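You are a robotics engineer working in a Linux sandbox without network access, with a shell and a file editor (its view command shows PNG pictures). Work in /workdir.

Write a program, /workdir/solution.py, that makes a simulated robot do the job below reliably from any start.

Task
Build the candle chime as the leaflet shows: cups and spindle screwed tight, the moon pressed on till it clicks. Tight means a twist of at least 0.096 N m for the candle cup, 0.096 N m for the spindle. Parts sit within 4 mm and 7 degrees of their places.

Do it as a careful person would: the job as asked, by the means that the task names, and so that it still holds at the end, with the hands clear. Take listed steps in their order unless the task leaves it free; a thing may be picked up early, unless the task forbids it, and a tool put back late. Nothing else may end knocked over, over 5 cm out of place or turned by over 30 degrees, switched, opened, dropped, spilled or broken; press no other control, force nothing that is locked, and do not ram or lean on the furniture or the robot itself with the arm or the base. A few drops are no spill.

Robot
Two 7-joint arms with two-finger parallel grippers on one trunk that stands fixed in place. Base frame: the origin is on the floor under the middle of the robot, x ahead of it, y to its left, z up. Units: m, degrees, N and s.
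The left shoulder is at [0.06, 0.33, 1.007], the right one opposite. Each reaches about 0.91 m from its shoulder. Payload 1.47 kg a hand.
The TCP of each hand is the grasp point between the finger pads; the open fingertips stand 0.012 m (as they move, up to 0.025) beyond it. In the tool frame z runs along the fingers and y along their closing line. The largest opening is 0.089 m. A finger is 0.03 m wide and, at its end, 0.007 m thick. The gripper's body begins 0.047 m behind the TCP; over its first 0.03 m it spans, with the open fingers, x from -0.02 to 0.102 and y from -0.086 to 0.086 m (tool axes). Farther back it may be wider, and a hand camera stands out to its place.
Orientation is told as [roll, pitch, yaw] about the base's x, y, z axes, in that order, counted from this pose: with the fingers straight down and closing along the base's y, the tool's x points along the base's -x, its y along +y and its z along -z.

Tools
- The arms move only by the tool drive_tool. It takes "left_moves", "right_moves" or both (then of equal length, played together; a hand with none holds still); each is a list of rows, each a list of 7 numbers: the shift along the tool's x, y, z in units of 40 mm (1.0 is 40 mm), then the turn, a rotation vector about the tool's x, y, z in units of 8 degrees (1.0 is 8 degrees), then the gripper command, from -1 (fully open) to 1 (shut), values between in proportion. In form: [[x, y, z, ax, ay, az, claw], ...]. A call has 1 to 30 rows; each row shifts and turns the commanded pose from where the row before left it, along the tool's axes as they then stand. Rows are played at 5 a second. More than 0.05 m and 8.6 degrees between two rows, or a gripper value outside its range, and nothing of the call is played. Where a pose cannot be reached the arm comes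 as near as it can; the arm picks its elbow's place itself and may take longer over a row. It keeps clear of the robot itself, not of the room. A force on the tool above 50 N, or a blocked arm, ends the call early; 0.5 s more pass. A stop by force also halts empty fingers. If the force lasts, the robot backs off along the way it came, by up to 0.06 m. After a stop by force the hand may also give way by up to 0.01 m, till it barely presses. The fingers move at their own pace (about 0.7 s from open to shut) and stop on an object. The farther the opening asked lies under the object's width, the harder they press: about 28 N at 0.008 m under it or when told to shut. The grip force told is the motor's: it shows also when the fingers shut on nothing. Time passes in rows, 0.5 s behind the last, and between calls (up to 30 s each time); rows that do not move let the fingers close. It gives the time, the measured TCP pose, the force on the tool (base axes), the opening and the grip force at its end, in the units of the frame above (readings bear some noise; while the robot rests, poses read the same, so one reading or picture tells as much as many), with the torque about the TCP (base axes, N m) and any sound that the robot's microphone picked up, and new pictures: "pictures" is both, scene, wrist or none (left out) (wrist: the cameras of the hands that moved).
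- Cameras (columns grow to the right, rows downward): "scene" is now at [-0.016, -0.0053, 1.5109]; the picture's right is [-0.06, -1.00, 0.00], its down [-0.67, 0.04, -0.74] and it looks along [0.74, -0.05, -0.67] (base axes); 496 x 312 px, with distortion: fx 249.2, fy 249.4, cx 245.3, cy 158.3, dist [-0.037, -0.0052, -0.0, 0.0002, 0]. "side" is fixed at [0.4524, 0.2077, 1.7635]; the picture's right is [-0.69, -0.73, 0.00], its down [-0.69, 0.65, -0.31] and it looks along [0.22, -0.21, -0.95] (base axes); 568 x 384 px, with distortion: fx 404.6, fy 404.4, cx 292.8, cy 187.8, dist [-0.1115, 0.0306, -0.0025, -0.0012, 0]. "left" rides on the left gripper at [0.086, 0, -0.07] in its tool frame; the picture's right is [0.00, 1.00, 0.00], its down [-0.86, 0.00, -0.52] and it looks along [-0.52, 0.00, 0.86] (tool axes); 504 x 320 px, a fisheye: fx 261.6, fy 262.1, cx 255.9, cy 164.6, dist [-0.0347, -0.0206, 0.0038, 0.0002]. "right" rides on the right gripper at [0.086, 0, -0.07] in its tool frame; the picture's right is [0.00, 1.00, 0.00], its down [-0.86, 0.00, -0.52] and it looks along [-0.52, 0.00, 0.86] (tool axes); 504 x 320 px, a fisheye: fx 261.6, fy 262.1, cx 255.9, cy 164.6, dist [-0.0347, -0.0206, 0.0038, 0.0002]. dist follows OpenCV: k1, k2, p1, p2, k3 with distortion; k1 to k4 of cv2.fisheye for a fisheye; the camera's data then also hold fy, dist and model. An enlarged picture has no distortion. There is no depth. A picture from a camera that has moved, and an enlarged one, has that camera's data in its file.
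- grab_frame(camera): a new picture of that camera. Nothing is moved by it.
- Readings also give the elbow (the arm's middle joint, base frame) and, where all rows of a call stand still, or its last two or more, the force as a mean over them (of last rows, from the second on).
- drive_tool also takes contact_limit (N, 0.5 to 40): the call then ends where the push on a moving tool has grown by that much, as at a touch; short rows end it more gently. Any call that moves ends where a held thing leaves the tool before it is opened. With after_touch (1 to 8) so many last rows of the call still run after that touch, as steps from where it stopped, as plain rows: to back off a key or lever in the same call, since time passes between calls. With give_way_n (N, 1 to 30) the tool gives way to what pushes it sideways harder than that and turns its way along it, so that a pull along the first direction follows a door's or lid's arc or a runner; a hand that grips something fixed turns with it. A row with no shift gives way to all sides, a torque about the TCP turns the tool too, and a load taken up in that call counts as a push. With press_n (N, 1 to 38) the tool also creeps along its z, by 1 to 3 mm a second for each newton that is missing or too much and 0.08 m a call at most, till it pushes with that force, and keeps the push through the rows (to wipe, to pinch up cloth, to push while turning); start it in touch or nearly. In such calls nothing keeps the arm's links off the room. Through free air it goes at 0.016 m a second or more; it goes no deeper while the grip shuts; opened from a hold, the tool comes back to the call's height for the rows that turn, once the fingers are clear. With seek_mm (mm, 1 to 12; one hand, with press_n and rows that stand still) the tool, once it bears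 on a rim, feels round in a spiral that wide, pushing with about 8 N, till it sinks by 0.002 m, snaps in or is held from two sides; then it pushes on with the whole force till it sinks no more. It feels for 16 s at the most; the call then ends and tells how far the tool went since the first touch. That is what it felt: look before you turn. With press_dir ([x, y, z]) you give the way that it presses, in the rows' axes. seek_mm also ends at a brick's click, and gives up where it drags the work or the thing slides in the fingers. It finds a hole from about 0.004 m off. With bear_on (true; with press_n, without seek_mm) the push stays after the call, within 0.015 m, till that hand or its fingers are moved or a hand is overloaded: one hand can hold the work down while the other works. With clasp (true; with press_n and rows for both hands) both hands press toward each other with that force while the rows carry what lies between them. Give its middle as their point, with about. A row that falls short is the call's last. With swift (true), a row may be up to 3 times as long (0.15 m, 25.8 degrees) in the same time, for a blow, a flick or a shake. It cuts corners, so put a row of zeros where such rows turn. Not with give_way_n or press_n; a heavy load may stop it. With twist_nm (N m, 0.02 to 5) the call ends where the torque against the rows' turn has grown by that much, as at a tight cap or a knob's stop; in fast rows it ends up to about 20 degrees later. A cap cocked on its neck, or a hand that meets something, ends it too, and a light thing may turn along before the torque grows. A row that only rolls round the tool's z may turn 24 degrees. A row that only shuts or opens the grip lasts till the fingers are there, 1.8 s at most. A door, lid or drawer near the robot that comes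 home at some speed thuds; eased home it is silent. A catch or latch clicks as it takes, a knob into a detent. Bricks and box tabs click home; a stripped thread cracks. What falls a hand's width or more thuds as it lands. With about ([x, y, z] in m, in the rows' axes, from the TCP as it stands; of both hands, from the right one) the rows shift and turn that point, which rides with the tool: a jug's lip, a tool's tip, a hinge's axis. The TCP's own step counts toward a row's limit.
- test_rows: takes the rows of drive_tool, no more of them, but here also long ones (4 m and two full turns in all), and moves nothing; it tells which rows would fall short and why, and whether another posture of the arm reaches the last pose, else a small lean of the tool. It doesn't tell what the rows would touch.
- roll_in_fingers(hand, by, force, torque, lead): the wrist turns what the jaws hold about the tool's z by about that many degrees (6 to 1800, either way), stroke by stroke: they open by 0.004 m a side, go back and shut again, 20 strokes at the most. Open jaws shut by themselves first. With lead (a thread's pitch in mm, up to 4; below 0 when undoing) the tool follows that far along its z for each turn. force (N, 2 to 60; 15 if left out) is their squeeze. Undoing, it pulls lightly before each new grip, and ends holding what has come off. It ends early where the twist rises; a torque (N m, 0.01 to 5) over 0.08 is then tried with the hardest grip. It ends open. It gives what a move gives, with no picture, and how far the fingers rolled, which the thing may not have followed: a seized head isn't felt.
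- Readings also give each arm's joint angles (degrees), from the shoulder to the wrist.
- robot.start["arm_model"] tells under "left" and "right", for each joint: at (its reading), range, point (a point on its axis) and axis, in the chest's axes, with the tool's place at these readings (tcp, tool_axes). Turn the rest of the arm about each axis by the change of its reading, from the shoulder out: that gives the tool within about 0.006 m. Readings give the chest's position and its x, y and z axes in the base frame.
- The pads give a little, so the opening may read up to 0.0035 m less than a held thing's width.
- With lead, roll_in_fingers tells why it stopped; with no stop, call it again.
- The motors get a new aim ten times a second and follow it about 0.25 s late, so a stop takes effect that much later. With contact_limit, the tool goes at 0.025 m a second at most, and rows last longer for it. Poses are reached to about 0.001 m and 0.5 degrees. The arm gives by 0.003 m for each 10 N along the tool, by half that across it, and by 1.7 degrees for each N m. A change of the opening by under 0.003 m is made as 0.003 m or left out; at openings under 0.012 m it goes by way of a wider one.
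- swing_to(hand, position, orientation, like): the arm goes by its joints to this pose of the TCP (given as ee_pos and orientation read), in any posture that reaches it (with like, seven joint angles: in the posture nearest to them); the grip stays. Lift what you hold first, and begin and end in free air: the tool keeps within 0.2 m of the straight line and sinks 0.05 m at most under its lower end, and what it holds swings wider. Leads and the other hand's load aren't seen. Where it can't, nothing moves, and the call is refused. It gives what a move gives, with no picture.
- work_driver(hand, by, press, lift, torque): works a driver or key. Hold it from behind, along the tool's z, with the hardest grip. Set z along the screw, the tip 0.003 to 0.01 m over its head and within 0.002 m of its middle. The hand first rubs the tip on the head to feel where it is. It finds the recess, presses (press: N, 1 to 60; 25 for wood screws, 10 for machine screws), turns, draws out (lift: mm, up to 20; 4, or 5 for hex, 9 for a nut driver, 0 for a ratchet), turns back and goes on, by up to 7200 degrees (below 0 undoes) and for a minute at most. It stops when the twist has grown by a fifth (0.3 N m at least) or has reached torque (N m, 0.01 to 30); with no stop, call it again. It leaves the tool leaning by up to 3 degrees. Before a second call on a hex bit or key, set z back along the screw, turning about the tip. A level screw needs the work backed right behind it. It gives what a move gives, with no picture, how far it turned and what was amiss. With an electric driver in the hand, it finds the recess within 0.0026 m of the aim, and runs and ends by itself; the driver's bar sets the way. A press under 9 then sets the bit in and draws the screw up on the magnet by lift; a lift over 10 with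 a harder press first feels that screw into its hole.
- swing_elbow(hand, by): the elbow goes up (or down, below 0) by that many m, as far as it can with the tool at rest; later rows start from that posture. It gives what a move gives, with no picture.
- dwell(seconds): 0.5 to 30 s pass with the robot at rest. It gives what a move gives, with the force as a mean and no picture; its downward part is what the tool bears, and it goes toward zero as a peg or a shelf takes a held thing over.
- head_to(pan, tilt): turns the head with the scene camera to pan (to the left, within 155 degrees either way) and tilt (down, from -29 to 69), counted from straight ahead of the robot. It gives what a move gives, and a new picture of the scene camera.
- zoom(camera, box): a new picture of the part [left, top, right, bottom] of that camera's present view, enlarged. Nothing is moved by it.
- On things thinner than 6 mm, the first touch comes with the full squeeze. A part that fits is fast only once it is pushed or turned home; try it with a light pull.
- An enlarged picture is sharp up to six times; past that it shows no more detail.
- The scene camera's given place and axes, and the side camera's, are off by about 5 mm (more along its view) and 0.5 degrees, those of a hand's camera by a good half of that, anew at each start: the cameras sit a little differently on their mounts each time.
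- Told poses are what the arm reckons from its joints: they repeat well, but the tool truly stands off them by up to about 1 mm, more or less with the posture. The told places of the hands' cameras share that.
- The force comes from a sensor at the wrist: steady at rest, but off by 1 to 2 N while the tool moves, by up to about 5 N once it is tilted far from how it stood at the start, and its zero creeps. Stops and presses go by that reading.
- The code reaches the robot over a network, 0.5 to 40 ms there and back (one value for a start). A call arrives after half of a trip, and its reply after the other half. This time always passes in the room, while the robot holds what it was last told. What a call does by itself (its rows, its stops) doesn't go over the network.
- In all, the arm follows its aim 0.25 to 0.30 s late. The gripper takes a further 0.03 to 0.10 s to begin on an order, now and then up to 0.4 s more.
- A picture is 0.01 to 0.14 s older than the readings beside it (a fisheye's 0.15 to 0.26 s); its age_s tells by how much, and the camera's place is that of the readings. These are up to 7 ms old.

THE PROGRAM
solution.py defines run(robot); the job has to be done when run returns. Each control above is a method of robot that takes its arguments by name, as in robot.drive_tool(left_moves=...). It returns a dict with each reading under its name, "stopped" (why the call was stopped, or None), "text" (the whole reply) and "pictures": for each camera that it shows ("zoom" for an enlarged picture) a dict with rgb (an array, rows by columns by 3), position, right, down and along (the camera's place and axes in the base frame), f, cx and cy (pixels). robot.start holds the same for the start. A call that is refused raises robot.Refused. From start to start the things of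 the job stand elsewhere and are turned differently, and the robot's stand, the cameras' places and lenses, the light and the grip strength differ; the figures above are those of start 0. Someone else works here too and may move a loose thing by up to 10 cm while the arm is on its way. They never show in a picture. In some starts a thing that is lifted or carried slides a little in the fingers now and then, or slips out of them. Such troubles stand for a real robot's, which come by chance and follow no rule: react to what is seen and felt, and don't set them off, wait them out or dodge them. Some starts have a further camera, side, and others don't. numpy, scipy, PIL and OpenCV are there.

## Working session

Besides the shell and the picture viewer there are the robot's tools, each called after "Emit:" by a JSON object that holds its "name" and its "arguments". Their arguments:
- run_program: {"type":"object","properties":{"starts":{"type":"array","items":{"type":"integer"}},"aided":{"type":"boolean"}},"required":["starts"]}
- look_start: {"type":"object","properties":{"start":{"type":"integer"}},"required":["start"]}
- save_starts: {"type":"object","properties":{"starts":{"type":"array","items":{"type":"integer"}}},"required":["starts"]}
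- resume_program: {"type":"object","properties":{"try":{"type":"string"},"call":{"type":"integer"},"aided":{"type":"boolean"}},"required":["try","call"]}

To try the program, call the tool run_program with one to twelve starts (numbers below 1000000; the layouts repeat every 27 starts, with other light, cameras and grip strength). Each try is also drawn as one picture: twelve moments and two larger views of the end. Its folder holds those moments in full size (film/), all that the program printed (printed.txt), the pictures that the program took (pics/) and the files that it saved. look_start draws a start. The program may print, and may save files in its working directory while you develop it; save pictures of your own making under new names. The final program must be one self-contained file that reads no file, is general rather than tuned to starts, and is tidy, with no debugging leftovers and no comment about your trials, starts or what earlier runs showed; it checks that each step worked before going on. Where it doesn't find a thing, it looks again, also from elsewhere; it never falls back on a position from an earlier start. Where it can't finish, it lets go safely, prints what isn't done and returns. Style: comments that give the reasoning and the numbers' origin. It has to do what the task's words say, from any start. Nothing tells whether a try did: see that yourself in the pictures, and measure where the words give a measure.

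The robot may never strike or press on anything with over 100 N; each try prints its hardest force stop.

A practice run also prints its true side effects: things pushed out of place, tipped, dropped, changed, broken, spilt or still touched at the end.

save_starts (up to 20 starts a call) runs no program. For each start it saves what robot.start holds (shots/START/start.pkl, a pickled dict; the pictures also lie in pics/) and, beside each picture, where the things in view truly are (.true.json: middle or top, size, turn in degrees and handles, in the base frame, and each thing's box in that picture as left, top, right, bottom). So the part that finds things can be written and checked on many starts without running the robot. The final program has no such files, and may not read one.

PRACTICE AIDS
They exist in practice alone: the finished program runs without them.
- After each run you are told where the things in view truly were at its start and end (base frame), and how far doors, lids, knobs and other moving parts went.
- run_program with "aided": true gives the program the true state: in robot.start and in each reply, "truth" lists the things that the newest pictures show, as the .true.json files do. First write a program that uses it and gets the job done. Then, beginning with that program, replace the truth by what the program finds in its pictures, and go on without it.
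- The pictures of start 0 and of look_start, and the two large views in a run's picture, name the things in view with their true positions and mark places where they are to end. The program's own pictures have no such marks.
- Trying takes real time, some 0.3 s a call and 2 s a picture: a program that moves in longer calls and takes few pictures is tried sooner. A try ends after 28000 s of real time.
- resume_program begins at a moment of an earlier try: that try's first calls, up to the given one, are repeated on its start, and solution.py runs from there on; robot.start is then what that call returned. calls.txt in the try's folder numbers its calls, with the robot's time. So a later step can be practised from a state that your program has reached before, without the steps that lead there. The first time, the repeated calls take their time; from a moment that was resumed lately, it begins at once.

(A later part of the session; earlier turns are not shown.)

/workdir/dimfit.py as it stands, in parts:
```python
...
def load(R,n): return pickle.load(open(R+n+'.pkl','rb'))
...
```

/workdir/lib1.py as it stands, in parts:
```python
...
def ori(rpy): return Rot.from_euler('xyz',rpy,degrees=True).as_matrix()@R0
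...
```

```bash
cd /workdir; cat src/b_kit.py
```

```text
# ------------------------------------------------------------------- the kit
# Sizes are in mm, measured on close pictures of the parts. A part's frame has
# its origin in the middle of its underside and z up, as it sits in the chime.

@dataclass(frozen=True)
class Grip:
    """A stretch of a part, along z, that the pads may close on (mm)."""
    low: float
    high: float
    width: float
    at: float = 0           # its place along the part's x
    across: float = None    # flat faces: the bearing of the closing line
    twists: bool = False    # wide enough to tighten the thread by


@dataclass(eq=False)
class Kind:
    name: str
    colour: str
    mesh: Mesh
    period: float = 0       # it looks the same after this turn about z; 0 if round
    grips: tuple = ()
    depth: float = 0        # mm from first meeting its seat to sitting home
    short: float = 0        # mm of that which a thread or a catch holds back
    play: tuple = ()        # of the joint: mm sideways, degrees of tilt, degrees of spin
    lies: tuple = ()        # other ways to rest on a table: (spin, tilt) pairs
    holder: Mesh = None     # what it first stands on or in, in the part's frame
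    raised: float = 0       # mm that this holder keeps it over the mat
    sunk: float = 0         # mm that it must rise to be out of this holder


def base_mesh():
    rounded = [(82.5 + 2.5 * np.cos(a), 5.5 + 2.5 * np.sin(a)) for a in np.linspace(0, np.pi / 2, 5)]
    studs = [lathe([(2.6, 8), (2.6, 15), (2, 16), (0, 16)], at, 18) for at in STUDS]
    socket = square([(13, 8), (13, 29), (12, 30), (7.85, 30), (6.35, 28.5), (6.35, 8), (0, 8)])
    return Mesh(lathe([(0, 0), (84, 0), (85, 1), *rounded, (0, 8)], sides=120), socket, *studs)


def column_mesh():
    rings = [corner for z in (30, 36, 101.5, 107.5) for corner in ((7.5, z - 2), (8.2, z), (7.5, z + 2))]
    return Mesh(square([(0, 0), (6, 0), (6, 24), (0, 24)]),
                lathe([(0, 24), (7.5, 24), *rings, (7.5, 113.6), (11, 116.6), (11, 119.6), (0, 119.6)]),
                square([(5, 119.6), (5, 122.7), (4, 124), (0, 124)]),
                lathe([(2.8, 124), (2.8, 133.8), (2.2, 135), (0, 135)], sides=18))


def bar_mesh():
    posts = [lathe([(5, 4.5), (5, 22), (1.9, 22), (1.9, 31.6), (0.6, 34), (0, 34)], (x, 0), 24) for x in (-52, 52)]
    return Mesh(prism([(5.3, 5.3, 0), (62, 10, 0), (62, 10, 4.5), (5.3, 5.3, 4.5), (5.3, 5.3, 0)]), *posts)


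def carrier_mesh():
    eye = lathe([(2.2, 0), (6.5, 0), (6.5, 10), (3.3, 10), (2.2, 8.8), (2.2, 0)], (78, 0), 24)
    spokes = [turned(solid, z=a) for a in EYES for solid in (eye, box(32.5, 4, 0, 2, (39.5, 0)))]
    return Mesh(lathe([(2.65, 0), (8, 0), (8, 16), (2.65, 16), (2.65, 0)]), *spokes)


def striker_mesh():
    a, r = np.arange(10) * 36 * DEG, np.tile([15, 7.3], 5)
    return Mesh(lathe([(0, 0), (1.75, 0), (1.75, 63), (6, 63), (6, 66), (1.75, 66), (1.75, 75), (0, 75)], sides=24),
                plate(np.c_[r * np.sin(a), 80.6 + r * np.cos(a)], 2, (0, 80.6)))


def vane_mesh():
    blade = plate([(7, -2.1), (50, -11.1), (54, -7.9), (54, 7.9), (50, 11.1), (7, 2.1)], 1, (30, 0))
    blades = [turned(turned(blade, x=112) + (0, 0, 5.5), z=a) for a in range(0, 360, 45)]
    return Mesh(lathe([(2.65, 0), (8, 0), (8, 21), (2.65, 21), (2.65, 0)]), *blades)


def moon_mesh():
    # The crescent is a disc less a smaller one; its opening faces 30 degrees over +x.
    back, hollow = (np.exp(1j * DEG * np.linspace(30 + horn, 390 - horn, 25)) for horn in (42, 60))
    back, hollow = 28j + 14 * back, 28j + 4.8 * np.exp(30j * DEG) + 10.15 * hollow
    crescent = np.stack([vector(rim.real, y, rim.imag)
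                         for rim, y in ((back, -1.15), (back, 1.15), (hollow, 1.15), (hollow, -1.15))], 1)
    return Mesh(lathe([(0, 10), (2.5, 10), (2.5, 1), (3.4, 0), (7, 0), (7, 12.1), (2, 15), (0, 15)]), crescent)


STUDS = [(43, 43), (43, -43), (-43, 43), (-43, -43)]
EYES = (90, 210, 330)
PEG = Mesh(lathe([(0, -12), (7, -12), (7, 0), (0, 0)]))

BASE = Kind("base", "brass", base_mesh(), period=90)
CUP = Kind("cup", "brass",
           Mesh(lathe([(0, 9), (2.7, 9), (2.7, 1), (3.7, 0), (9.5, 0), (9.5, 9.5), (14.5, 11.5), (14.5, 13),
                       (10.55, 13), (10.55, 31), (7.9, 31), (6.65, 29.6), (6.65, 13), (0, 13)])),
           grips=(Grip(14, 31, 21, twists=True),), depth=8, short=3, play=(0.2, 0.5, 0),
           lies=((0, 102.5), (0, 180)))
COLUMN = Kind("column", "brass", column_mesh(), period=90,
              grips=(Grip(40, 98, 15),), depth=22, play=(0.2, 0.6, 1.5), lies=((0, 87.6),),
              holder=Mesh(square([(0, -2), (17, -2), (17, 17), (7, 17), (7, 0), (0, 0)])), raised=2, sunk=17)
BAR = Kind("bell bar", "brass", bar_mesh(), period=180,
           grips=(Grip(0, 4.5, 20, across=90), Grip(5.5, 22, 10, at=52), Grip(5.5, 22, 10, at=-52)),
           depth=15.4, play=(0.3, 0.5, 2), lies=((0, 90), (0, 163)),
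           holder=Mesh(*[box(4, 15, -10, 0, (x, 0)) for x in (-40, 40)]), raised=10)
SPINDLE = Kind("spindle", "brass",
               Mesh(lathe([(0, 12), (2.9, 12), (2.9, 1), (3.9, 0), (12, 0), (12, 15), (4.85, 19), (4.85, 72),
                           (2.43, 72), (2.43, 119.6), (0.8, 122), (0, 122)])),
               grips=(Grip(0, 15, 24, twists=True), Grip(21, 72, 9.7)), depth=10.9, short=3,
               play=(0.2, 0.3, 0), lies=((0, 95.2),))
CANDLE = Kind("candle", "wax",
              Mesh(lathe([(0, 0), (6.15, 0), (6.15, 88), (2, 95), (0.5, 95), (0.5, 100), (0, 100)])),
              grips=(Grip(0, 88, 12.3),), depth=18, play=(0.4, 2, 0), lies=((0, 90),), raised=2, sunk=17)
BELL = Kind("bell", "silver",
            Mesh(lathe([(0, 15), (8, 14.5), (16, 8), (16.5, 0), (17.8, 0), (17.8, 5.85), (17.36, 10.1),
                        (14.6, 13.5), (8.26, 16.4), (2.5, 16.9), (2.5, 15.2), (0, 15.2)])),
            grips=(Grip(0, 9, 35.5),), depth=12, play=(0.5, 2, 0), lies=((0, 180),))
CARRIER = Kind("star carrier", "brass", carrier_mesh(), period=120,
               grips=(Grip(2, 16, 16),), depth=50, play=(0.2, 0.8, 10), lies=((0, 180),),
               holder=PEG, raised=12, sunk=16)
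STRIKER = Kind("striker", "silver", striker_mesh(), period=180,
               grips=(Grip(76, 92, 2, across=90), Grip(0, 62, 3.5)), depth=63, play=(0.4, 1.5, 10),
               lies=((0, 86),), raised=4, sunk=63)
VANE = Kind("vane wheel", "brass", vane_mesh(), period=45,
            grips=(Grip(7, 21, 16),), depth=34, play=(0.2, 0.8, 10), lies=((0, 165),),
            holder=PEG, raised=12, sunk=21)
MOON = Kind("moon", "silver", moon_mesh(), period=360,
            grips=(Grip(0, 12, 14),), depth=10, short=4, play=(0.2, 1, 10), lies=((15, 95.7), (165, 95.7)))

# Candles and strikers first stand in rows in wooden stands: kind and place along the stand.
RACK = Kind("candle rack", "wood", Mesh(box(91, 16, 0, 19)), period=180)
BLOCK = Kind("striker block", "wood", Mesh(prism([(0, 0, 0), (72, 12, 0), (72, 12, 66), (71, 11, 67), (0, 0, 67)])),
             period=180)
SLOTS = {RACK: (CANDLE, (-75, -25, 25, 75)), BLOCK: (STRIKER, (-60, 0, 60))}

MAT_HEIGHT = 9 * MM     # of the tray's green mat over the table
RIM = (6 * MM, 3 * MM)  # of the tray: its width, and its height over the mat
```

```bash
cd /workdir; cat src/c_vision.py
```

```text
# -------------------------------------------------------------------- vision

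FAINT_EDGE = 0.04   # change of log colour per pixel at which an edge counts half: four times the grain


class Link:
    """A rigid transform: its nominal value and a correction that pictures can find."""

    def __init__(self, nominal):
        self.nominal, self.correction = nominal, np.zeros(6)

    @property
    def pose(self):
        return self.nominal @ shift(self.correction)

    def accept(self):
        """Takes the corrected value as the nominal one."""
        self.nominal, self.correction = self.pose, np.zeros(6)


def leeway(mm=0, degrees=0):
    """How uncertain a link is along and about its three axes."""
    return np.r_[np.broadcast_to(mm, 3) * MM, np.broadcast_to(degrees, 3) * DEG]


class Chain:
    """Something placed by links in series, which it may share with other things."""

    def pose_with(self, changes):
        T = np.eye(4)
        for link in self.links:
            T = T @ link.nominal @ shift(link.correction + changes.get(link, 0))
        return T

    @property
    def pose(self):
        return self.pose_with({})

    def twists(self, link):
        """How the link's six corrections move the world: columns of (velocity at the origin, rotation)."""
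        T = np.eye(4)
        for each in self.links[:self.links.index(link)]:
            T = T @ each.pose
        R, pivot = (T @ link.nominal)[:3, :3], (T @ link.pose)[:3, 3]
        return np.block([[R, np.cross(pivot, R.T).T], [np.zeros((3, 3)), R]])


class Thing(Chain):
    def __init__(self, kind, links, mesh=None):
        self.kind, self.links, self.mesh = kind, links, mesh or kind.mesh
        self.housed = False     # still in or on its holder

    @property
    def middle(self):
        return apply(self.pose, self.mesh.middle[None])[0]

    @property
    def skin(self):
        return apply(self.pose, self.mesh.skin)

    @property
    def triangles(self):
        return apply(self.pose, self.mesh.triangles)


def camera_pose(picture):
    axes = np.c_[picture["right"], picture["down"], picture["along"]]
    return pose(picture["position"], Rotation.from_matrix(axes).as_matrix())


def sample(image, pixels):
    """The image's values at the pixels; zero outside it."""
    flat = pixels.reshape(-1, pixels.shape[-2], 2).astype(np.float32)
    values = [cv2.remap(image, flat[i:i + 30000], None, cv2.INTER_LINEAR) for i in range(0, len(flat), 30000)]
    return np.concatenate(values).reshape(pixels.shape[:-1] + image.shape[2:])


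class View(Chain):
    """An enlarged (so undistorted) picture. Its links: where the camera's mount was, and the mount."""

    def __init__(self, picture, mount, screens):
        self.links = [Link(camera_pose(picture) @ inverse(mount.nominal)), mount]
        self.rgb, self.f, self.centre = picture["rgb"], picture["f"], np.array([picture["cx"], picture["cy"]])
        self.screens = screens  # triangles of the robot's hands
        # In log colour an edge is as strong in the shade as in the light.
        self.image = cv2.GaussianBlur(np.log(self.rgb.astype(np.float32) + 25), (0, 0), 1.0)
        self.fields = {}
        self.update()

    def update(self):
        T = self.pose
        self.eye, self.axes = T[:3, 3], T[:3, :3]

    def pixels(self, points):
        q = (points - self.eye) @ self.axes
        return q[..., :2] / np.maximum(q[..., 2:], MM) * self.f + self.centre

    def rays(self, pixels):
        return np.c_[(pixels - self.centre) / self.f, np.ones(len(pixels))] @ self.axes.T

    def shows(self, pixels, border=3):
        return ((pixels > border) & (pixels < np.array(self.rgb.shape[1::-1]) - 1 - border)).all(-1)

    def hidden(self, points, triangles):
        """Which points lie behind a triangle, by more than the 0.6 mm that a surface hides its own outline."""
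        rays, corners = unit(points - self.eye), triangles - self.eye
        normals = np.cross(corners[:, 1] - corners[:, 0], corners[:, 2] - corners[:, 0])
        offsets = dot(normals, corners[:, 0])
        seen, spots = self.pixels(triangles), self.pixels(points)
        use = (offsets < 0) & (seen.max(1) >= spots.min(0)).all(1) & (seen.min(1) <= spots.max(0)).all(1)
        corners, normals, offsets = corners[use], normals[use], offsets[use]
        within = np.ones((len(rays), len(corners)), bool)
        for k in range(3):
            within &= rays @ unit(np.cross(corners[:, k], corners[:, k - 1])).T > -1e-7
        i, j = np.nonzero(within)
        slope = np.minimum(dot(rays[i], normals[j]), -1e-15)
        behind = length(points[i] - self.eye) - offsets[j] / slope
        covered = (behind > 0.6 * MM) & (behind * -slope > 0.05 * MM * length(normals[j]))
        return np.isin(np.arange(len(rays)), i[covered])

    def outline(self, mesh, T, screens, most):
        """Indices of edge pieces that this view should show, evenly spread over the picture."""
        i = mesh.edges_from(apply(inverse(T), self.eye[None])[0])
        points = apply(T, mesh.points[i])
        pixels = self.pixels(points)
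        run = np.cumsum(length(self.pixels(points + mesh.along[i] @ T[:3, :3].T) - pixels) * self.shows(pixels))
        if len(run) == 0 or run[-1] < 10:
            return i[:0]
        k = np.unique(np.searchsorted(run, np.arange(1, run[-1], max(2, run[-1] / most))))
        return i[k] if screens is None else i[k[~self.hidden(points[k], screens)]]

    def screens_of(self, things):
        return np.concatenate([self.screens, *(thing.triangles for thing in things)])

    def field(self, blur):
        """The picture's edges, spread by the blur, with the direction as a doubled angle."""
        if blur not in self.fields:
            dx, dy = (cv2.Sobel(self.image, cv2.CV_32F, *d, scale=1 / 8) for d in ((1, 0), (0, 1)))
            doubled = ((dx + 1j * dy) ** 2).sum(2)
            strength, across = np.abs(doubled), np.exp(0.5j * np.angle(doubled))
            here, step = np.indices(strength.shape)[::-1].transpose(1, 2, 0), np.dstack([across.real, across.imag])
            ridge = (strength >= sample(strength, here + step)) & (strength > sample(strength, here - step))
            edges = ridge * doubled / (strength + FAINT_EDGE ** 2)
            self.fields[blur] = cv2.GaussianBlur(np.dstack([edges.real, edges.imag]), (0, 0), blur) * blur * 2.5
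        return self.fields[blur]

    def agreement(self, mesh, pieces, T, blur):
        """Per piece, how well the picture has an edge there that runs its way: 1 at best, 0 on clutter."""
        pixels = self.pixels(apply(T, mesh.points[pieces]))
        x, y = np.moveaxis(unit(self.pixels(apply(T, (mesh.points + mesh.along)[pieces])) - pixels), -1, 0)
        found = sample(self.field(blur), pixels)
        return np.clip((y * y - x * x) * found[..., 0] - 2 * x * y * found[..., 1], -0.3, 1)

    def edges_across(self, pixels, normals, reach):
        """Along each normal: the places of the steps in colour, and their strengths from 0 to 1."""
        k = np.arange(-reach - 2, reach + 3)
        path, along = pixels[:, None] + normals[:, None] * k[:, None], normals[:, None] @ [[0, -1], [1, 0]]
        colour = sum(sample(self.image, path + side * along) for side in (-2, 0, 2)) / 3
        step = length(colour[:, 2:] - colour[:, :-2]) / 2
        before, at, after = step[:, :-2], step[:, 1:-1], step[:, 2:]
        peak = (at > before) & (at >= after) & self.shows(path[:, 2:-2], 4)
        places = k[2:-2] + peak * (before - after) / np.minimum(2 * (before - 2 * at + after), -1e-9)
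        return places, peak * at ** 2 / (at ** 2 + FAINT_EDGE ** 2)


def scan(thing, views, ranges, around=()):
    """Searches the links, within their ranges, for where the thing's outline meets the most edges.

    Gives the blur used, in pixels: the result is good to about that.
    """
    links, span = list(ranges), np.concatenate(list(ranges.values()))
    outlines = [(view, view.outline(thing.mesh, thing.pose, view.screens_of([thing, *around]), 150)) for view in views]
    outlines = [(view, pieces) for view, pieces in outlines if len(pieces)]
    if not outlines:
        return 1
    # About eight blurs to the range, so that the first random samples can't all miss the peak.
    reach = max(span.reshape(-1, 6)[:, :3].max(), span.reshape(-1, 6)[:, 3:].max() * thing.mesh.radius)
    blurs = [int(np.clip(reach * view.f / length(thing.middle - view.eye) / 8, 2, 8)) for view, _ in outlines]

    def cost(rows, _):
        T = thing.pose_with(dict(zip(links, np.split(rows * span, len(links), axis=1))))
        scores = [view.agreement(thing.mesh, pieces, T, blur) for (view, pieces), blur in zip(outlines, blurs)]
        return 0.02 * dot(rows, rows * (span > 0)) - np.hstack(scores).mean(1)

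    best, _ = search(cost, -np.ones(len(span)), np.ones(len(span)), seeds=[np.zeros(len(span))])
    for link, change in zip(links, np.split(best * span, len(links))):
        link.correction = link.correction + change
    return max(blurs)


def scan_spin(thing, views, span, around=()):
    """Tries the thing at steps of spin about its own z. Each needs its own outline, unlike small shifts."""
    link, step = thing.links[-1], min(5, 1.5 * MM / thing.mesh.radius / DEG * 2)
    start, spins, scores = link.pose, np.arange(-span, span + step / 2, step), []
    for degrees in spins:
        link.nominal, link.correction = start @ turn(z=degrees), np.zeros(6)
        found = [view.agreement(thing.mesh, view.outline(thing.mesh, thing.pose, view.screens_of([thing, *around]), 400),
                                thing.pose, 3) for view in views if view.shows(view.pixels(thing.middle), -200)]
        scores.append(np.concatenate([[0], *found]).mean())
    link.nominal = start @ turn(z=spins[np.argmax(scores)])


def adjust(things, views, leeways, width=4, around=()):
    """Corrects the links named in leeways so that the things' outlines lie on the pictures' edges.

    Each outline point is drawn to the edges across it, the nearer the more; the
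    width of that pull shrinks from the given one to a pixel, so that shadows and
    reflections close by drop out. A leeway is a standard deviation about the
    link's nominal value. Gives, for each thing, the share of its outline that
    then lies on an edge, and the number of outline points.
    """
    links, sigma = list(leeways), np.concatenate(list(leeways.values()))
    while True:
        rows, places, strengths, owners = [], [], [], []
        for view in views:
            screens = view.screens_of([*things, *around])
            for number, thing in enumerate(things):
                T = thing.pose
                pieces = view.outline(thing.mesh, T, screens, 500)
                if not len(pieces):
                    continue
                points = apply(T, thing.mesh.points[pieces])
                pixels = view.pixels(points)
                normals = unit(view.pixels(points + thing.mesh.along[pieces] @ T[:3, :3].T) - pixels) @ [[0, 1], [-1, 0]]
                # Pixels along the normal for each metre that the point moves, then for each twist.
                pull = np.c_[normals * view.f, -dot(normals, pixels - view.centre)] @ view.axes.T
                pull /= ((points - view.eye) @ view.axes[:, 2])[:, None]
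                pull = np.c_[pull, np.cross(points, pull)]
                rows.append(np.hstack([pull @ thing.twists(link) if link in thing.links else
                                       -pull @ view.twists(link) if link in view.links else 0 * pull for link in links]))
                place, strength = view.edges_across(pixels, normals, int(2.5 * width) + 2)
                places.append(place), strengths.append(strength), owners.append(np.full(len(pieces), number))
        if not rows:
            return [(0, 0)] * len(things)
        J, places, strengths, owners = np.vstack(rows) * sigma, *map(np.concatenate, (places, strengths, owners))
        before = np.concatenate([link.correction for link in links]) / np.where(sigma > 0, sigma, np.inf)
        change = np.zeros(len(sigma))
        for w in np.repeat(np.maximum([width, 0.7 * width, 0.5 * width], 0.8), 3):
            miss = places - (J @ change)[:, None]
            weight = strengths * np.exp(-0.5 * (miss / w) ** 2)
            weight /= (weight.sum(1, keepdims=True) + 0.15) * (2 * w) ** 2
            change += np.linalg.solve((J.T * weight.sum(1)) @ J + np.eye(len(sigma)),
                                      J.T @ dot(weight, miss) - before - change)
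        for link, step in zip(links, np.split(change * sigma, len(links))):
            link.correction = link.correction + step
        for view in views:
            view.update()
        if width <= 1.5:
            met = (strengths * np.exp(-0.5 * ((places - (J @ change)[:, None]) / 1.5) ** 2)).max(1)
            return [(met[owners == n].sum() / max(1, (owners == n).sum()), (owners == n).sum()) for n in range(len(things))]
        width = max(1.5, width / 2)
```

```bash
cd /workdir; cat lib1.py; ls runs shots; cat m180.py | head -120
```

```text
import numpy as np, cv2, time, pickle
from scipy.spatial.transform import Rotation as Rot
from PIL import Image
np.set_printoptions(precision=4,suppress=True,linewidth=150)
D=np.diag([1.,-1,-1]); R0=np.diag([-1.,1,-1])
SH={'left':np.array([.06,.33,1.007]),'right':np.array([.06,-.33,1.007])}
def ori(rpy): return Rot.from_euler('xyz',rpy,degrees=True).as_matrix()@R0
def tool(phi,th=0,rho=0): return Rot.from_euler('ZYX',[phi,-th,rho],degrees=True).as_matrix()@D
def angles(R):
    a=Rot.from_matrix(R@D).as_euler('ZYX',degrees=True); a[1]*=-1; return a
def az(h,p): d=p-SH[h]; return np.degrees(np.arctan2(d[1],d[0]))
def wrap(a): return (a+180)%360-180
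def reach(h,p,R):
    z=R[:,2]; d=p-.247*z-SH[h]; a=d@z; r=np.linalg.norm(d-a*z)
    return np.hypot(a,r-.076)
def project(c,P):
    P=np.atleast_2d(np.array(P,float))-c['position']
    q=np.stack([P@c['right'],P@c['down'],P@c['along']],1)
    K=np.array([[c['f'],0,c['cx']],[0,c.get('fy',c['f']),c['cy']],[0,0,1.]])
    m=c.get('model')
    if m=='fisheye':
        return cv2.fisheye.projectPoints(q[None],np.zeros(3),np.zeros(3),K,np.array(c['dist'],float))[0][0]
    d=np.array(c['dist'],float) if m else np.zeros(5)
    return cv2.projectPoints(q,np.zeros(3),np.zeros(3),K,d)[0][:,0]
CAMP=np.array([0.086,0,-0.07]);CAMA=np.array([-0.5164,0,0.8564])
S0=pickle.load(open('/workdir/shots/0/start.pkl','rb'))
class H:
    def __init__(s,robot,h):
        s.r=robot;s.h=h;s.last=robot.start;s.sync()
        s.w=0.089 if s.last[h+'_width']>0.085 else 0
        s.c0=S0['pictures'][h]
    def meas(s): return np.array(s.last[s.h+'_ee_pos']),ori(s.last[s.h+'_orientation'])
    def sync(s): s.p,s.R=s.meas()
    def g(s): return float(np.clip(1-2*s.w/.089,-1,1))
    def play(s,poses,still=0,**k):
        rows=[]
        for p,R in poses:
            rows.append([*map(float,s.R.T@(p-s.p)/.04),*map(float,np.degrees(Rot.from_matrix(s.R.T@R).as_rotvec())/8),s.g()])
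            s.p,s.R=p,R
        rows+=[[0,0,0,0,0,0,s.g()]]*still
        for i in range(0,len(rows),30):
            s.last=s.r.drive_tool(**{s.h+'_moves':rows[i:i+30]},**k)
            if s.last['stopped']: break
        if s.last['stopped'] or 'press_n' in k: s.sync()
        if np.linalg.norm(s.meas()[0]-s.p)>.003: print('OFF',s.h,s.p,s.meas()[0],s.last['stopped']); s.sync()
        return s.last
    def go(s,p,R=None,step=.035,still=0,**k):
        p=np.array(p,float); R=s.R if R is None else R
        a0,a1=angles(s.R),angles(R)
        z0,z1=az(s.h,s.p),az(s.h,p)
        j7=s.last[s.h+'_joint angles'][6]*(1 if s.h=='right' else -1)
        a0[0]=z0-j7+wrap(a0[0]-z0+j7); a1[0]=z1+wrap(a1[0]-z1)
        n=max(1,int(np.ceil(max(np.linalg.norm(p-s.p)/step,np.linalg.norm(a1-a0)/7.5))))
        return s.play([(s.p+(p-s.p)*t,tool(*(a0+(a1-a0)*t))) for t in np.arange(1,n+1)/n],still,**k)
    def grip(s,w,n=2): s.w=w; return s.play([],n)
    def view(s,P,dist,R,via=None):
        p=np.array(P)-R@(CAMP+CAMA*dist)
        if reach(s.h,p,R)>.64: print('REACH',p,reach(s.h,p,R))
        if via: 
            s.go([*s.p[:2],max(via,s.p[2])]); s.go([*p[:2],max(via,p[2])],R)
        s.go(p,R,still=4)
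    def cam(s):
        p,R=s.meas(); c=dict(s.c0)
        c.update(position=p+R@CAMP,right=R[:,1],along=R@CAMA,down=R@np.cross(CAMA,[0,1,0])); return c
    def zoom(s,P,rad,name):
        c=s.cam(); u,v=project(c,P)[0]
        half=max(42,rad/np.linalg.norm(P-c['position'])*261)
        u=np.clip(u,half,504-half);v=np.clip(v,min(half,160),320-min(half,160))
        z=s.r.zoom(camera=s.h,box=[int(u-half),int(max(0,v-half)),int(u+half),int(min(320,v+half))])
        p=z['pictures']['zoom']; z=s.last
        Image.fromarray(p['rgb']).save(name+'.png')
        pickle.dump({'pic':p,'pos':z[s.h+'_ee_pos'],'ori':z[s.h+'_orientation'],'hand':s.h,'width':z[s.h+'_width'],'joints':z[s.h+'_joint angles']},open(name+'.pkl','wb'))
    def shot(s,P,rad,dist,phi,th,name,via=None):
        s.view(P,dist,tool(phi,th),via); s.zoom(np.array(P),rad,name)
    def say(s,tag=''):
        l=s.last;h=s.h
        print(tag,'t',l['t'],'p',l[h+'_ee_pos'],'a',angles(s.meas()[1]).round(1),'F',l[h+'_force'],'T',l[h+'_torque'],'w',l[h+'_width'],l[h+'_gripper_force'],l['stopped'] or '',{k:v for k,v in l.items() if 'sound' in k or 'hear' in k} or '')
class Kin:
    def __init__(s,start,h):
        m=start['arm_model'][h]; s.h=h
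        s.at=np.radians(m['at']); s.pt=np.array(m['point'])+start['chest position']; ax=np.array(m['axis']); s.ax=ax/np.linalg.norm(ax,axis=1)[:,None]
        s.K=np.array([np.cross(np.eye(3),a) for a in s.ax]); s.K2=s.K@s.K
        s.p=np.array(m['tcp'])+start['chest position']; s.R=Rot.from_matrix(np.array(m['tool_axes']).T).as_matrix()
        s.lim=np.radians(m['range']); s.side=1 if h=='right' else -1
    def fk(s,q):
        d=q-s.at; E=np.eye(3)+np.sin(d)[:,None,None]*s.K+(1-np.cos(d))[:,None,None]*s.K2
        R=np.eye(3);t=np.zeros(3);P=np.zeros((7,3));A=np.zeros((7,3))
        for i in range(7):
            P[i]=R@s.pt[i]+t;A[i]=R@s.ax[i];R=R@E[i];t=P[i]-R@s.pt[i]
        return R@s.p+t,R@s.R,P,A
    def ik(s,p,R):
        z=az(s.h,p-.247*R[:,2]); phi=angles(R)[0]
        home=np.radians([s.side*z,25,0,90,0,60,s.side*wrap(z-phi)]); q=home.copy()
        pull=np.array([0,0,1,0,.3,0,0])
        for it in range(40):
            pp,RR,P,A=s.fk(q); e=np.r_[p-pp,.3*Rot.from_matrix(R@RR.T).as_rotvec()]
            J=np.r_[np.cross(A,pp-P).T,.3*A.T]; Ji=J.T@np.linalg.inv(J@J.T+1e-4*np.eye(6))
            dq=Ji@e+(it<25)*.5*(np.eye(7)-Ji@J)@(-pull*q)
            q=np.clip(q+dq*min(1,.4/np.abs(dq).max()),*s.lim.T)
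        return np.degrees(q),np.linalg.norm(e)
def swing(s,p,R):
    if not hasattr(s,'k'): s.k=Kin(S0,s.h)
    p=np.array(p,float); q,e=s.k.ik(p,R); t0=s.last['t']
    s.last=s.r.swing_to(hand=s.h,position=list(map(float,p)),orientation=list(map(float,Rot.from_matrix(R@R0).as_euler('xyz',degrees=True))),like=list(map(float,q)))
    s.p,s.R=p,R
    print('swing',q.round(0),'%.4f'%e,s.last[s.h+'_joint angles'],(s.meas()[0]-p).round(4),s.last['stopped'],round(s.last['t']-t0,1))
H.swing=swing
def shot2(s,P,rad,dist,phi,th,name,z=1.0):
    R=tool(phi,th); p=np.array(P)-R@(CAMP+CAMA*dist)
    if s.p[2]<z-.01: s.go([*s.p[:2],z])
    s.swing([*p[:2],max(z,p[2])],R); s.go(p,still=4); s.zoom(np.array(P),rad,name)
H.shot2=shot2
def tip(w): return .012+np.sqrt(.055**2-(w/2-.0088)**2)-.042
T0=time.time()
def say(s,tag=''):
    l=s.last;h=s.h
    extra=[x for x in l['text'].split('\n') if not x.startswith(('left_','right_','t:','chest','head','stopped','truth','left joints','right joints'))]
    print(tag,'t',l['t'],'r%.0f'%(time.time()-T0),'p',l[h+'_ee_pos'],'a',angles(s.meas()[1]).round(1),'F',l.get(h+'_mean force',l[h+'_force']),'T',l[h+'_torque'],'w',l[h+'_width'],l[h+'_gripper_force'],(l['stopped'] or '')[:70],' '.join(extra)[:150])
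H.say=say
def turn(s,C,deg,step=8,dz=0,**k):
    n=int(np.ceil(abs(deg)/step)); C=np.array(C); p,R=s.p,s.R; out=[]
    for i in range(1,n+1):
        Q=Rot.from_euler('z',deg*i/n,degrees=True).as_matrix(); out.append((C+Q@(p-C)+[0,0,dz*i/n],Q@R))
    return s.play(out,**k)
H.turn=turn
runs:
002_start0
003_start0
004_start1
004_start2
004_start3
004_start4
004_start5
004_start6
005_start10
005_start11
005_start12
005_start13
005_start7
005_start8
005_start9
006_start0
007_start0
008_start0
009_start0
010_start0
011_start0
012_start0

shots:
0
1
10
11
12
13
2
3
4
5
6
7
8
9
import sys
from PIL import Image
R,cols=sys.argv[1],int(sys.argv[2]); ns=sys.argv[3:]
o=Image.new('RGB',(504*cols,504*((len(ns)+cols-1)//cols)))
for k,n in enumerate(ns): o.paste(Image.open(f'{R}/{n}.png').rotate(180),(504*(k%cols),504*(k//cols)))
o.save('pics/m.png')
```

View /workdir/runs/004_start1/pics/004_zoom.png

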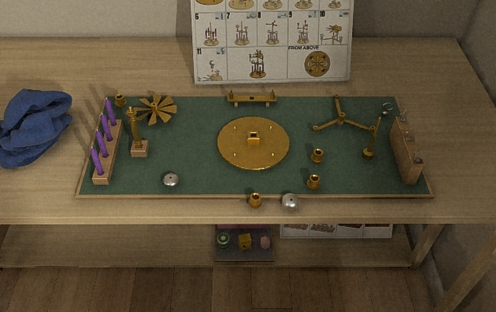

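```bash
cd /workdir; ls runs/004_start1 runs/004_start1/pics runs/008_start0 runs/009_start0; cat runs/004_start1/pics/004_zoom.json; cat runs/004_start1/calls.txt | cut -c1-200; cat shots/0/pics/000_scene.true.json | head -c 1500; python3 -c "
import pickle
s=pickle.load(open('shots/0/start.pkl','rb'))
print(s.keys()); print({k:v for k,v in s['pictures']['left'].items() if k!='rgb'}); print(s['arm_model']['right'])"
```

```text
runs/004_start1:
calls.txt
film
film.png
pics
printed.txt
solution.py
tray.png

runs/004_start1/pics:
000_left.json
000_left.png
000_right.json
000_right.png
000_scene.json
000_scene.png
000_side.json
000_side.png
003_scene.json
003_scene.png
004_zoom.json
004_zoom.png

runs/008_start0:
bar_side.pkl
bar_side.png
bar_top.pkl
bar_top.png
baseL0.pkl
baseL0.png
baseL1.pkl
baseL1.png
baseL2.pkl
baseL2.png
baseL3.pkl
baseL3.png
baseL4.pkl
baseL4.png
baseR0.pkl
baseR0.png
baseR1.pkl
baseR1.png
baseR2.pkl
baseR2.png
baseR3.pkl
baseR3.png
baseR4.pkl
baseR4.png
baseR5.pkl
baseR5.png
baseR6.pkl
baseR6.png
baseR7.pkl
baseR7.png
bell_side.pkl
bell_side.png
calls.txt
candle_side.pkl
candle_side.png
carrier_side.pkl
carrier_side.png
carrier_top.pkl
carrier_top.png
coltop_side.pkl
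coltop_side.png
column_side.pkl
column_side.png
cup_side.pkl
cup_side.png
film
film.png
fix.pk
fix2.pk
moon_top.pkl
moon_top.png
pics
printed.txt
rack_top.pkl
rack_top.png
socket.pkl
socket.png
solution.py
spindle_side.pkl
spindle_side.png
star_side.pkl
star_side.png
strk_top.pkl
strk_top.png
stud.pkl
stud.png
vane_side.pkl
vane_side.png
vane_top.pkl
vane_top.png

runs/009_start0:
bar_top.pkl
bar_top.png
bell_top.pkl
bell_top.png
calls.txt
carrier_top.pkl
carrier_top.png
cup_top.pkl
cup_top.png
film
film.png
fing0.pkl
fing0.png
fing12.pkl
fing12.png
fing22.pkl
fing22.png
fing40.pkl
fing40.png
fing60.pkl
fing60.png
fing89.pkl
fing89.png
grip120_12.pkl
grip120_12.png
grip120_40.pkl
grip120_40.png
grip120_89.pkl
grip120_89.png
grip30_12.pkl
grip30_12.png
grip30_40.pkl
grip30_40.png
grip30_89.pkl
grip30_89.png
moon_top.pkl
moon_top.png
pics
printed.txt
rack_side.pkl
rack_side.png
rack_top.pkl
rack_top.png
solution.py
spindle_top.pkl
spindle_top.png
star_top.pkl
star_top.png
strk_side.pkl
strk_side.png
strk_top.pkl
strk_top.png
vane_top.pkl
vane_top.png
{"position": [-0.02, -0.0002, 1.5036], "right": [-0.0016, -1.0, 0.0], "down": [-0.7321, 0.0011, -0.6812], "along": [0.6812, -0.0011, -0.7321], "f": 445.8, "cx": 239.0, "cy": 149.7, "age_s": 0.089}1 3.1 s drive_tool
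2 4.8 s drive_tool
3 5.9 s head_to
4 6.0 s zoom
{"time_s": 0.0, "things": [{"name": "chime candle", "centre": [0.587, 0.29, 0.798], "size": [0.012, 0.012, 0.095], "yaw": -90.0, "tilt": 0, "foot_top_z": [0.751, 0.846], "box": [151, 186, 160, 200]}, {"name": "chime candle", "centre": [0.637, 0.29, 0.798], "size": [0.012, 0.012, 0.095], "yaw": -90.0, "tilt": 0, "foot_top_z": [0.751, 0.846]}, {"name": "chime candle", "centre": [0.687, 0.29, 0.798], "size": [0.012, 0.012, 0.095], "yaw": -90.0, "tilt": 0, "foot_top_z": [0.751, 0.846], "box": [160, 171, 164, 180]}, {"name": "chime candle", "centre": [0.737, 0.29, 0.798], "size": [0.012, 0.012, 0.095], "yaw": -90.0, "tilt": 0, "foot_top_z": [0.751, 0.846]}, {"name": "chime column", "centre": [0.667, 0.22, 0.819], "size": [0.022, 0.022, 0.135], "yaw": -90.0, "tilt": 0, "foot_top_z": [0.751, 0.886], "box": [172, 160, 181, 183]}, {"name": "bell bar", "centre": [0.837, -0.04, 0.776], "size": [0.124, 0.02, 0.034], "yaw": -90.0, "tilt": 0, "foot_top_z": [0.759, 0.793], "box": [228, 148, 256, 156]}, {"name": "dome bell", "centre": [0.742, 0.109, 0.757], "size": [0.036, 0.034, 0.017], "yaw": -17.0, "tilt": 0, "foot_top_z": [0.749, 0.766], "box": [204, 166, 212, 174]}, {"name": "dome bell", "centre": [0.513, -0.139, 0.748], "size": [0.036, 0.034, 0.017], "yaw": 46.0, "tilt": 0, "foot_top_z": [0.74, 0.757], "box": [268, 209, 278, 218]}, {"name": "star carrier", "centre": [0.782, -0.255, 0.769], "size": [0.148, 0.13, 0.016], "yaw": -90.0, "tilt": 0, "foot_top_z": [0.761, 0.777], "box": [276,dict_keys(['stopped', 'text', 't', 'left_ee_pos', 'left_orientation', 'left_force', 'left_torque', 'left_width', 'left_gripper_force', 'left_joint angles', 'left_elbow', 'right_ee_pos', 'right_orientation', 'right_force', 'right_torque', 'right_width',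 'right_gripper_force', 'right_joint angles', 'right_elbow', 'chest position', 'chest axes', 'head pan, tilt', 'pictures', 'arm_model'])
{'position': array([0.3114, 0.2367, 1.1308]), 'right': array([-9.0e-04,  1.0e+00,  1.8e-03]), 'down': array([ 8.558e-01, -1.000e-04,  5.173e-01]), 'along': array([ 0.5173,  0.0021, -0.8558]), 'f': 261.6, 'cx': 255.9, 'cy': 164.6, 'fy': 262.1, 'dist': array([-0.0347, -0.0206,  0.0038,  0.0002]), 'model': 'fisheye', 'age_s': 0.191}
{'at': [42.83, -8.18, -13.57, 112.83, -2.0, 75.15, -150.1], 'range': [[-175.0, 175.0], [-116.0, 118.0], [-175.0, 175.0], [-3.0, 181.0], [-175.0, 175.0], [-95.0, 178.0], [-175.0, 175.0]], 'point': [[0.06, -0.33, 0.0], [0.06, -0.33, 0.0], [0.0294, -0.3584, 0.29], [0.0748, -0.333, 0.2973], [0.3804, -0.1604, 0.2843], [0.3804, -0.1604, 0.2843], [0.4462, -0.1226, 0.1873]], 'axis': [[0.0, 0.0, 1.0], [-0.6798, 0.7334, 0.0], [-0.1044, -0.0968, 0.9898], [-0.4905, 0.8708, 0.0334], [0.8379, 0.4818, -0.2565], [-0.4986, 0.8668, -0.0004], [0.0, -0.0004, -1.0]], 'slides': [False, False, False, False, False, False, False], 'tcp': [0.4463, -0.1226, 0.0375], 'tool_axes': [[-1.0, -0.0001, 0.0], [-0.0001, 1.0, -0.0004], [0.0, -0.0004, -1.0]]}
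```

```bash
cd /workdir; python3 - <<'E'
import pickle,glob,numpy as np
from lib1 import *
for f in sorted(glob.glob('runs/00[89]_start0/*.pkl'))[::5]:
    d=pickle.load(open(f,'rb')); p=d['pic']; R=ori(d['ori'])
    print(f[-16:],p['rgb'].shape,p['f'],p['cx'],p['cy'],(R.T@p['along']).round(3),(R.T@(p['position']-d['pos'])).round(4))
for s in range(0,14,3):
    st=pickle.load(open(f'shots/{s}/start.pkl','rb'))
    for h in('left','right'):
        p=st['pictures'][h];R=ori(st[h+'_orientation'])
        print(s,h,p['rgb'].shape,p['f'],p['cx'],p['cy'],(R.T@p['along']).round(3),(R.T@(p['position']-st[h+'_ee_pos'])).round(4),st[h+'_joint angles'])
    p=st['pictures']['scene'];print(p['rgb'].shape,p['f'],p['cx'],p['cy'],p['dist'],st['head pan, tilt'])
E
cat runs/004_start1/solution.py | tail -20
```

```text
rt0/bar_side.pkl (504, 504, 3) 655.9 251.4 256.6 [-0.516  0.     0.856] [ 0.0854  0.0007 -0.0701]
tart0/baseL3.pkl (504, 504, 3) 661.3 260.7 255.3 [-0.519  0.001  0.855] [ 0.0871 -0.0001 -0.0698]
tart0/baseR3.pkl (504, 504, 3) 787.9 254.9 253.9 [-0.517 -0.002  0.856] [ 0.0876 -0.0002 -0.0703]
t0/bell_side.pkl (504, 504, 3) 1536.6 257.5 280.1 [-0.515 -0.001  0.857] [ 0.0855  0.0007 -0.0702]
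/column_side.pkl (504, 504, 3) 602.3 255.9 257.8 [-0.518  0.002  0.856] [ 0.0867 -0.0006 -0.0699]
spindle_side.pkl (504, 504, 3) 650.1 256.1 261.2 [-0.515 -0.001  0.857] [ 0.0856  0.0005 -0.0701]
rt0/vane_top.pkl (504, 504, 3) 1021.2 629.4 597.0 [-0.519  0.002  0.855] [ 0.0867 -0.0004 -0.0699]
start0/fing0.pkl (504, 504, 3) 343.9 251.6 219.4 [-0.518 -0.002  0.855] [ 0.0863  0.0006 -0.0697]
tart0/fing89.pkl (504, 504, 3) 343.9 251.6 219.4 [-0.518 -0.002  0.855] [ 0.0863  0.0006 -0.0697]
t0/grip30_40.pkl (504, 504, 3) 616.7 252.9 253.6 [-0.515 -0.     0.857] [ 0.0861 -0.0003 -0.0696]
/spindle_top.pkl (504, 504, 3) 805.8 253.1 253.9 [-0.519  0.001  0.855] [ 0.0856 -0.0005 -0.0707]
0 left (320, 504, 3) 261.6 255.9 164.6 [-0.516  0.001  0.857] [ 0.0861 -0.0007 -0.0698] [35.9, -26.4, -16.2, 125.6, -7.3, 79.9, -157.4]
0 right (320, 504, 3) 261.6 255.9 164.6 [-0.516  0.001  0.856] [ 0.0858  0.0005 -0.0709] [42.8, -8.2, -13.6, 112.8, -2.0, 75.1, -150.1]
(312, 496, 3) 249.2 245.3 158.3 [-0.037  -0.0052 -0.      0.0002  0.    ] [-3.5, 42.1]
3 left (320, 504, 3) 261.6 255.9 164.6 [-0.517 -0.001  0.856] [ 0.0858 -0.0002 -0.0699] [-54.0, -15.1, 7.8, 112.2, 2.0, 82.9, 133.3]
3 right (320, 504, 3) 261.6 255.9 164.6 [-0.517 -0.001  0.856] [ 0.0862  0.0007 -0.0711] [83.5, -17.2, -52.2, 122.9, -14.5, 68.4, -142.0]
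(312, 496, 3) 255.7 245.3 158.3 [-0.037  -0.0052 -0.      0.0002  0.    ] [1.8, 48.8]
6 left (320, 504, 3) 261.6 255.9 164.6 [-0.518 -0.002  0.856] [ 0.0856 -0.0002 -0.0699] [-54.2, -15.0, 7.8, 111.4, 2.0, 83.4, 133.2]
6 right (320, 504, 3) 261.6 255.9 164.6 [-0.518 -0.001  0.856] [ 0.0861  0.0008 -0.0708] [82.9, -22.2, -50.6, 121.4, -17.8, 73.9, -140.4]
(312, 496, 3) 242.0 245.3 158.3 [-0.037  -0.0052 -0.      0.0002  0.    ] [-3.4, 47.9]
9 left (320, 504, 3) 261.6 255.9 164.6 [-0.517 -0.     0.856] [ 0.0869  0.0001 -0.0698] [38.7, -15.5, -14.7, 127.0, -4.2, 68.1, -153.9]
9 right (320, 504, 3) 261.6 255.9 164.6 [-0.517 -0.001  0.856] [ 0.086  -0.0008 -0.0707] [80.4, -30.5, -49.6, 127.0, -23.6, 75.3, -138.6]
(312, 496, 3) 227.4 245.3 158.3 [-0.037  -0.0052 -0.      0.0002  0.    ] [-8.0, 47.7]
12 left (320, 504, 3) 261.6 255.9 164.6 [-0.518  0.     0.855] [ 0.0858 -0.0002 -0.07  ] [34.9, -29.5, -16.9, 129.2, -8.4, 79.4, -158.4]
12 right (320, 504, 3) 261.6 255.9 164.6 [-0.518 -0.     0.855] [ 0.0864  0.0005 -0.0707] [-53.5, -37.7, 12.0, 137.1, 7.4, 80.2, 134.8]
(312, 496, 3) 228.8 245.3 158.3 [-0.037  -0.0052 -0.      0.0002  0.    ] [3.7, 49.2]
    box=[int(max(0,u-half)),int(max(0,v-half)),int(min(W,u+half)),int(min(H,v+half))]
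    z=b.r.zoom(camera=h,box=box)
    p=z['pictures']['zoom']
    Image.fromarray(p['rgb']).save(name+'.png')
    import pickle
    pickle.dump({'pic':p,'pos':z.get(h+'_ee_pos'),'ori':z.get(h+'_orientation')},open(name+'.pkl','wb'))
    print(name,box,[t for t in z.get('truth',[])])
    return c
CAMP=np.array([0.086,0,-0.07]);CAMA=np.array([-0.5164,0,0.8564])
def view(b,h,P,dist,rpy):
    R=ori(rpy)
    p=np.array(P)-R@(CAMP+CAMA*dist)
    b.go(h,list(np.round(p,4)),rpy)
def run(robot):
    b=B(robot)
    b.go('right',[0.35,-0.45,1.05],[0,0,0])
    b.go('left',[0.35,0.45,1.05],[0,0,0])
    c=robot.head_to(pan=0,tilt=47)['pictures']['scene']
    uv=project(c,[[0.48,0.48,0.74],[0.48,-0.52,0.74],[0.92,0.48,0.74],[0.92,-0.52,0.74]])
    b.zoom('scene',[int(uv[:,0].min()),int(uv[:,1].min()),int(uv[:,0].max()),int(uv[:,1].max())],'tray')
```

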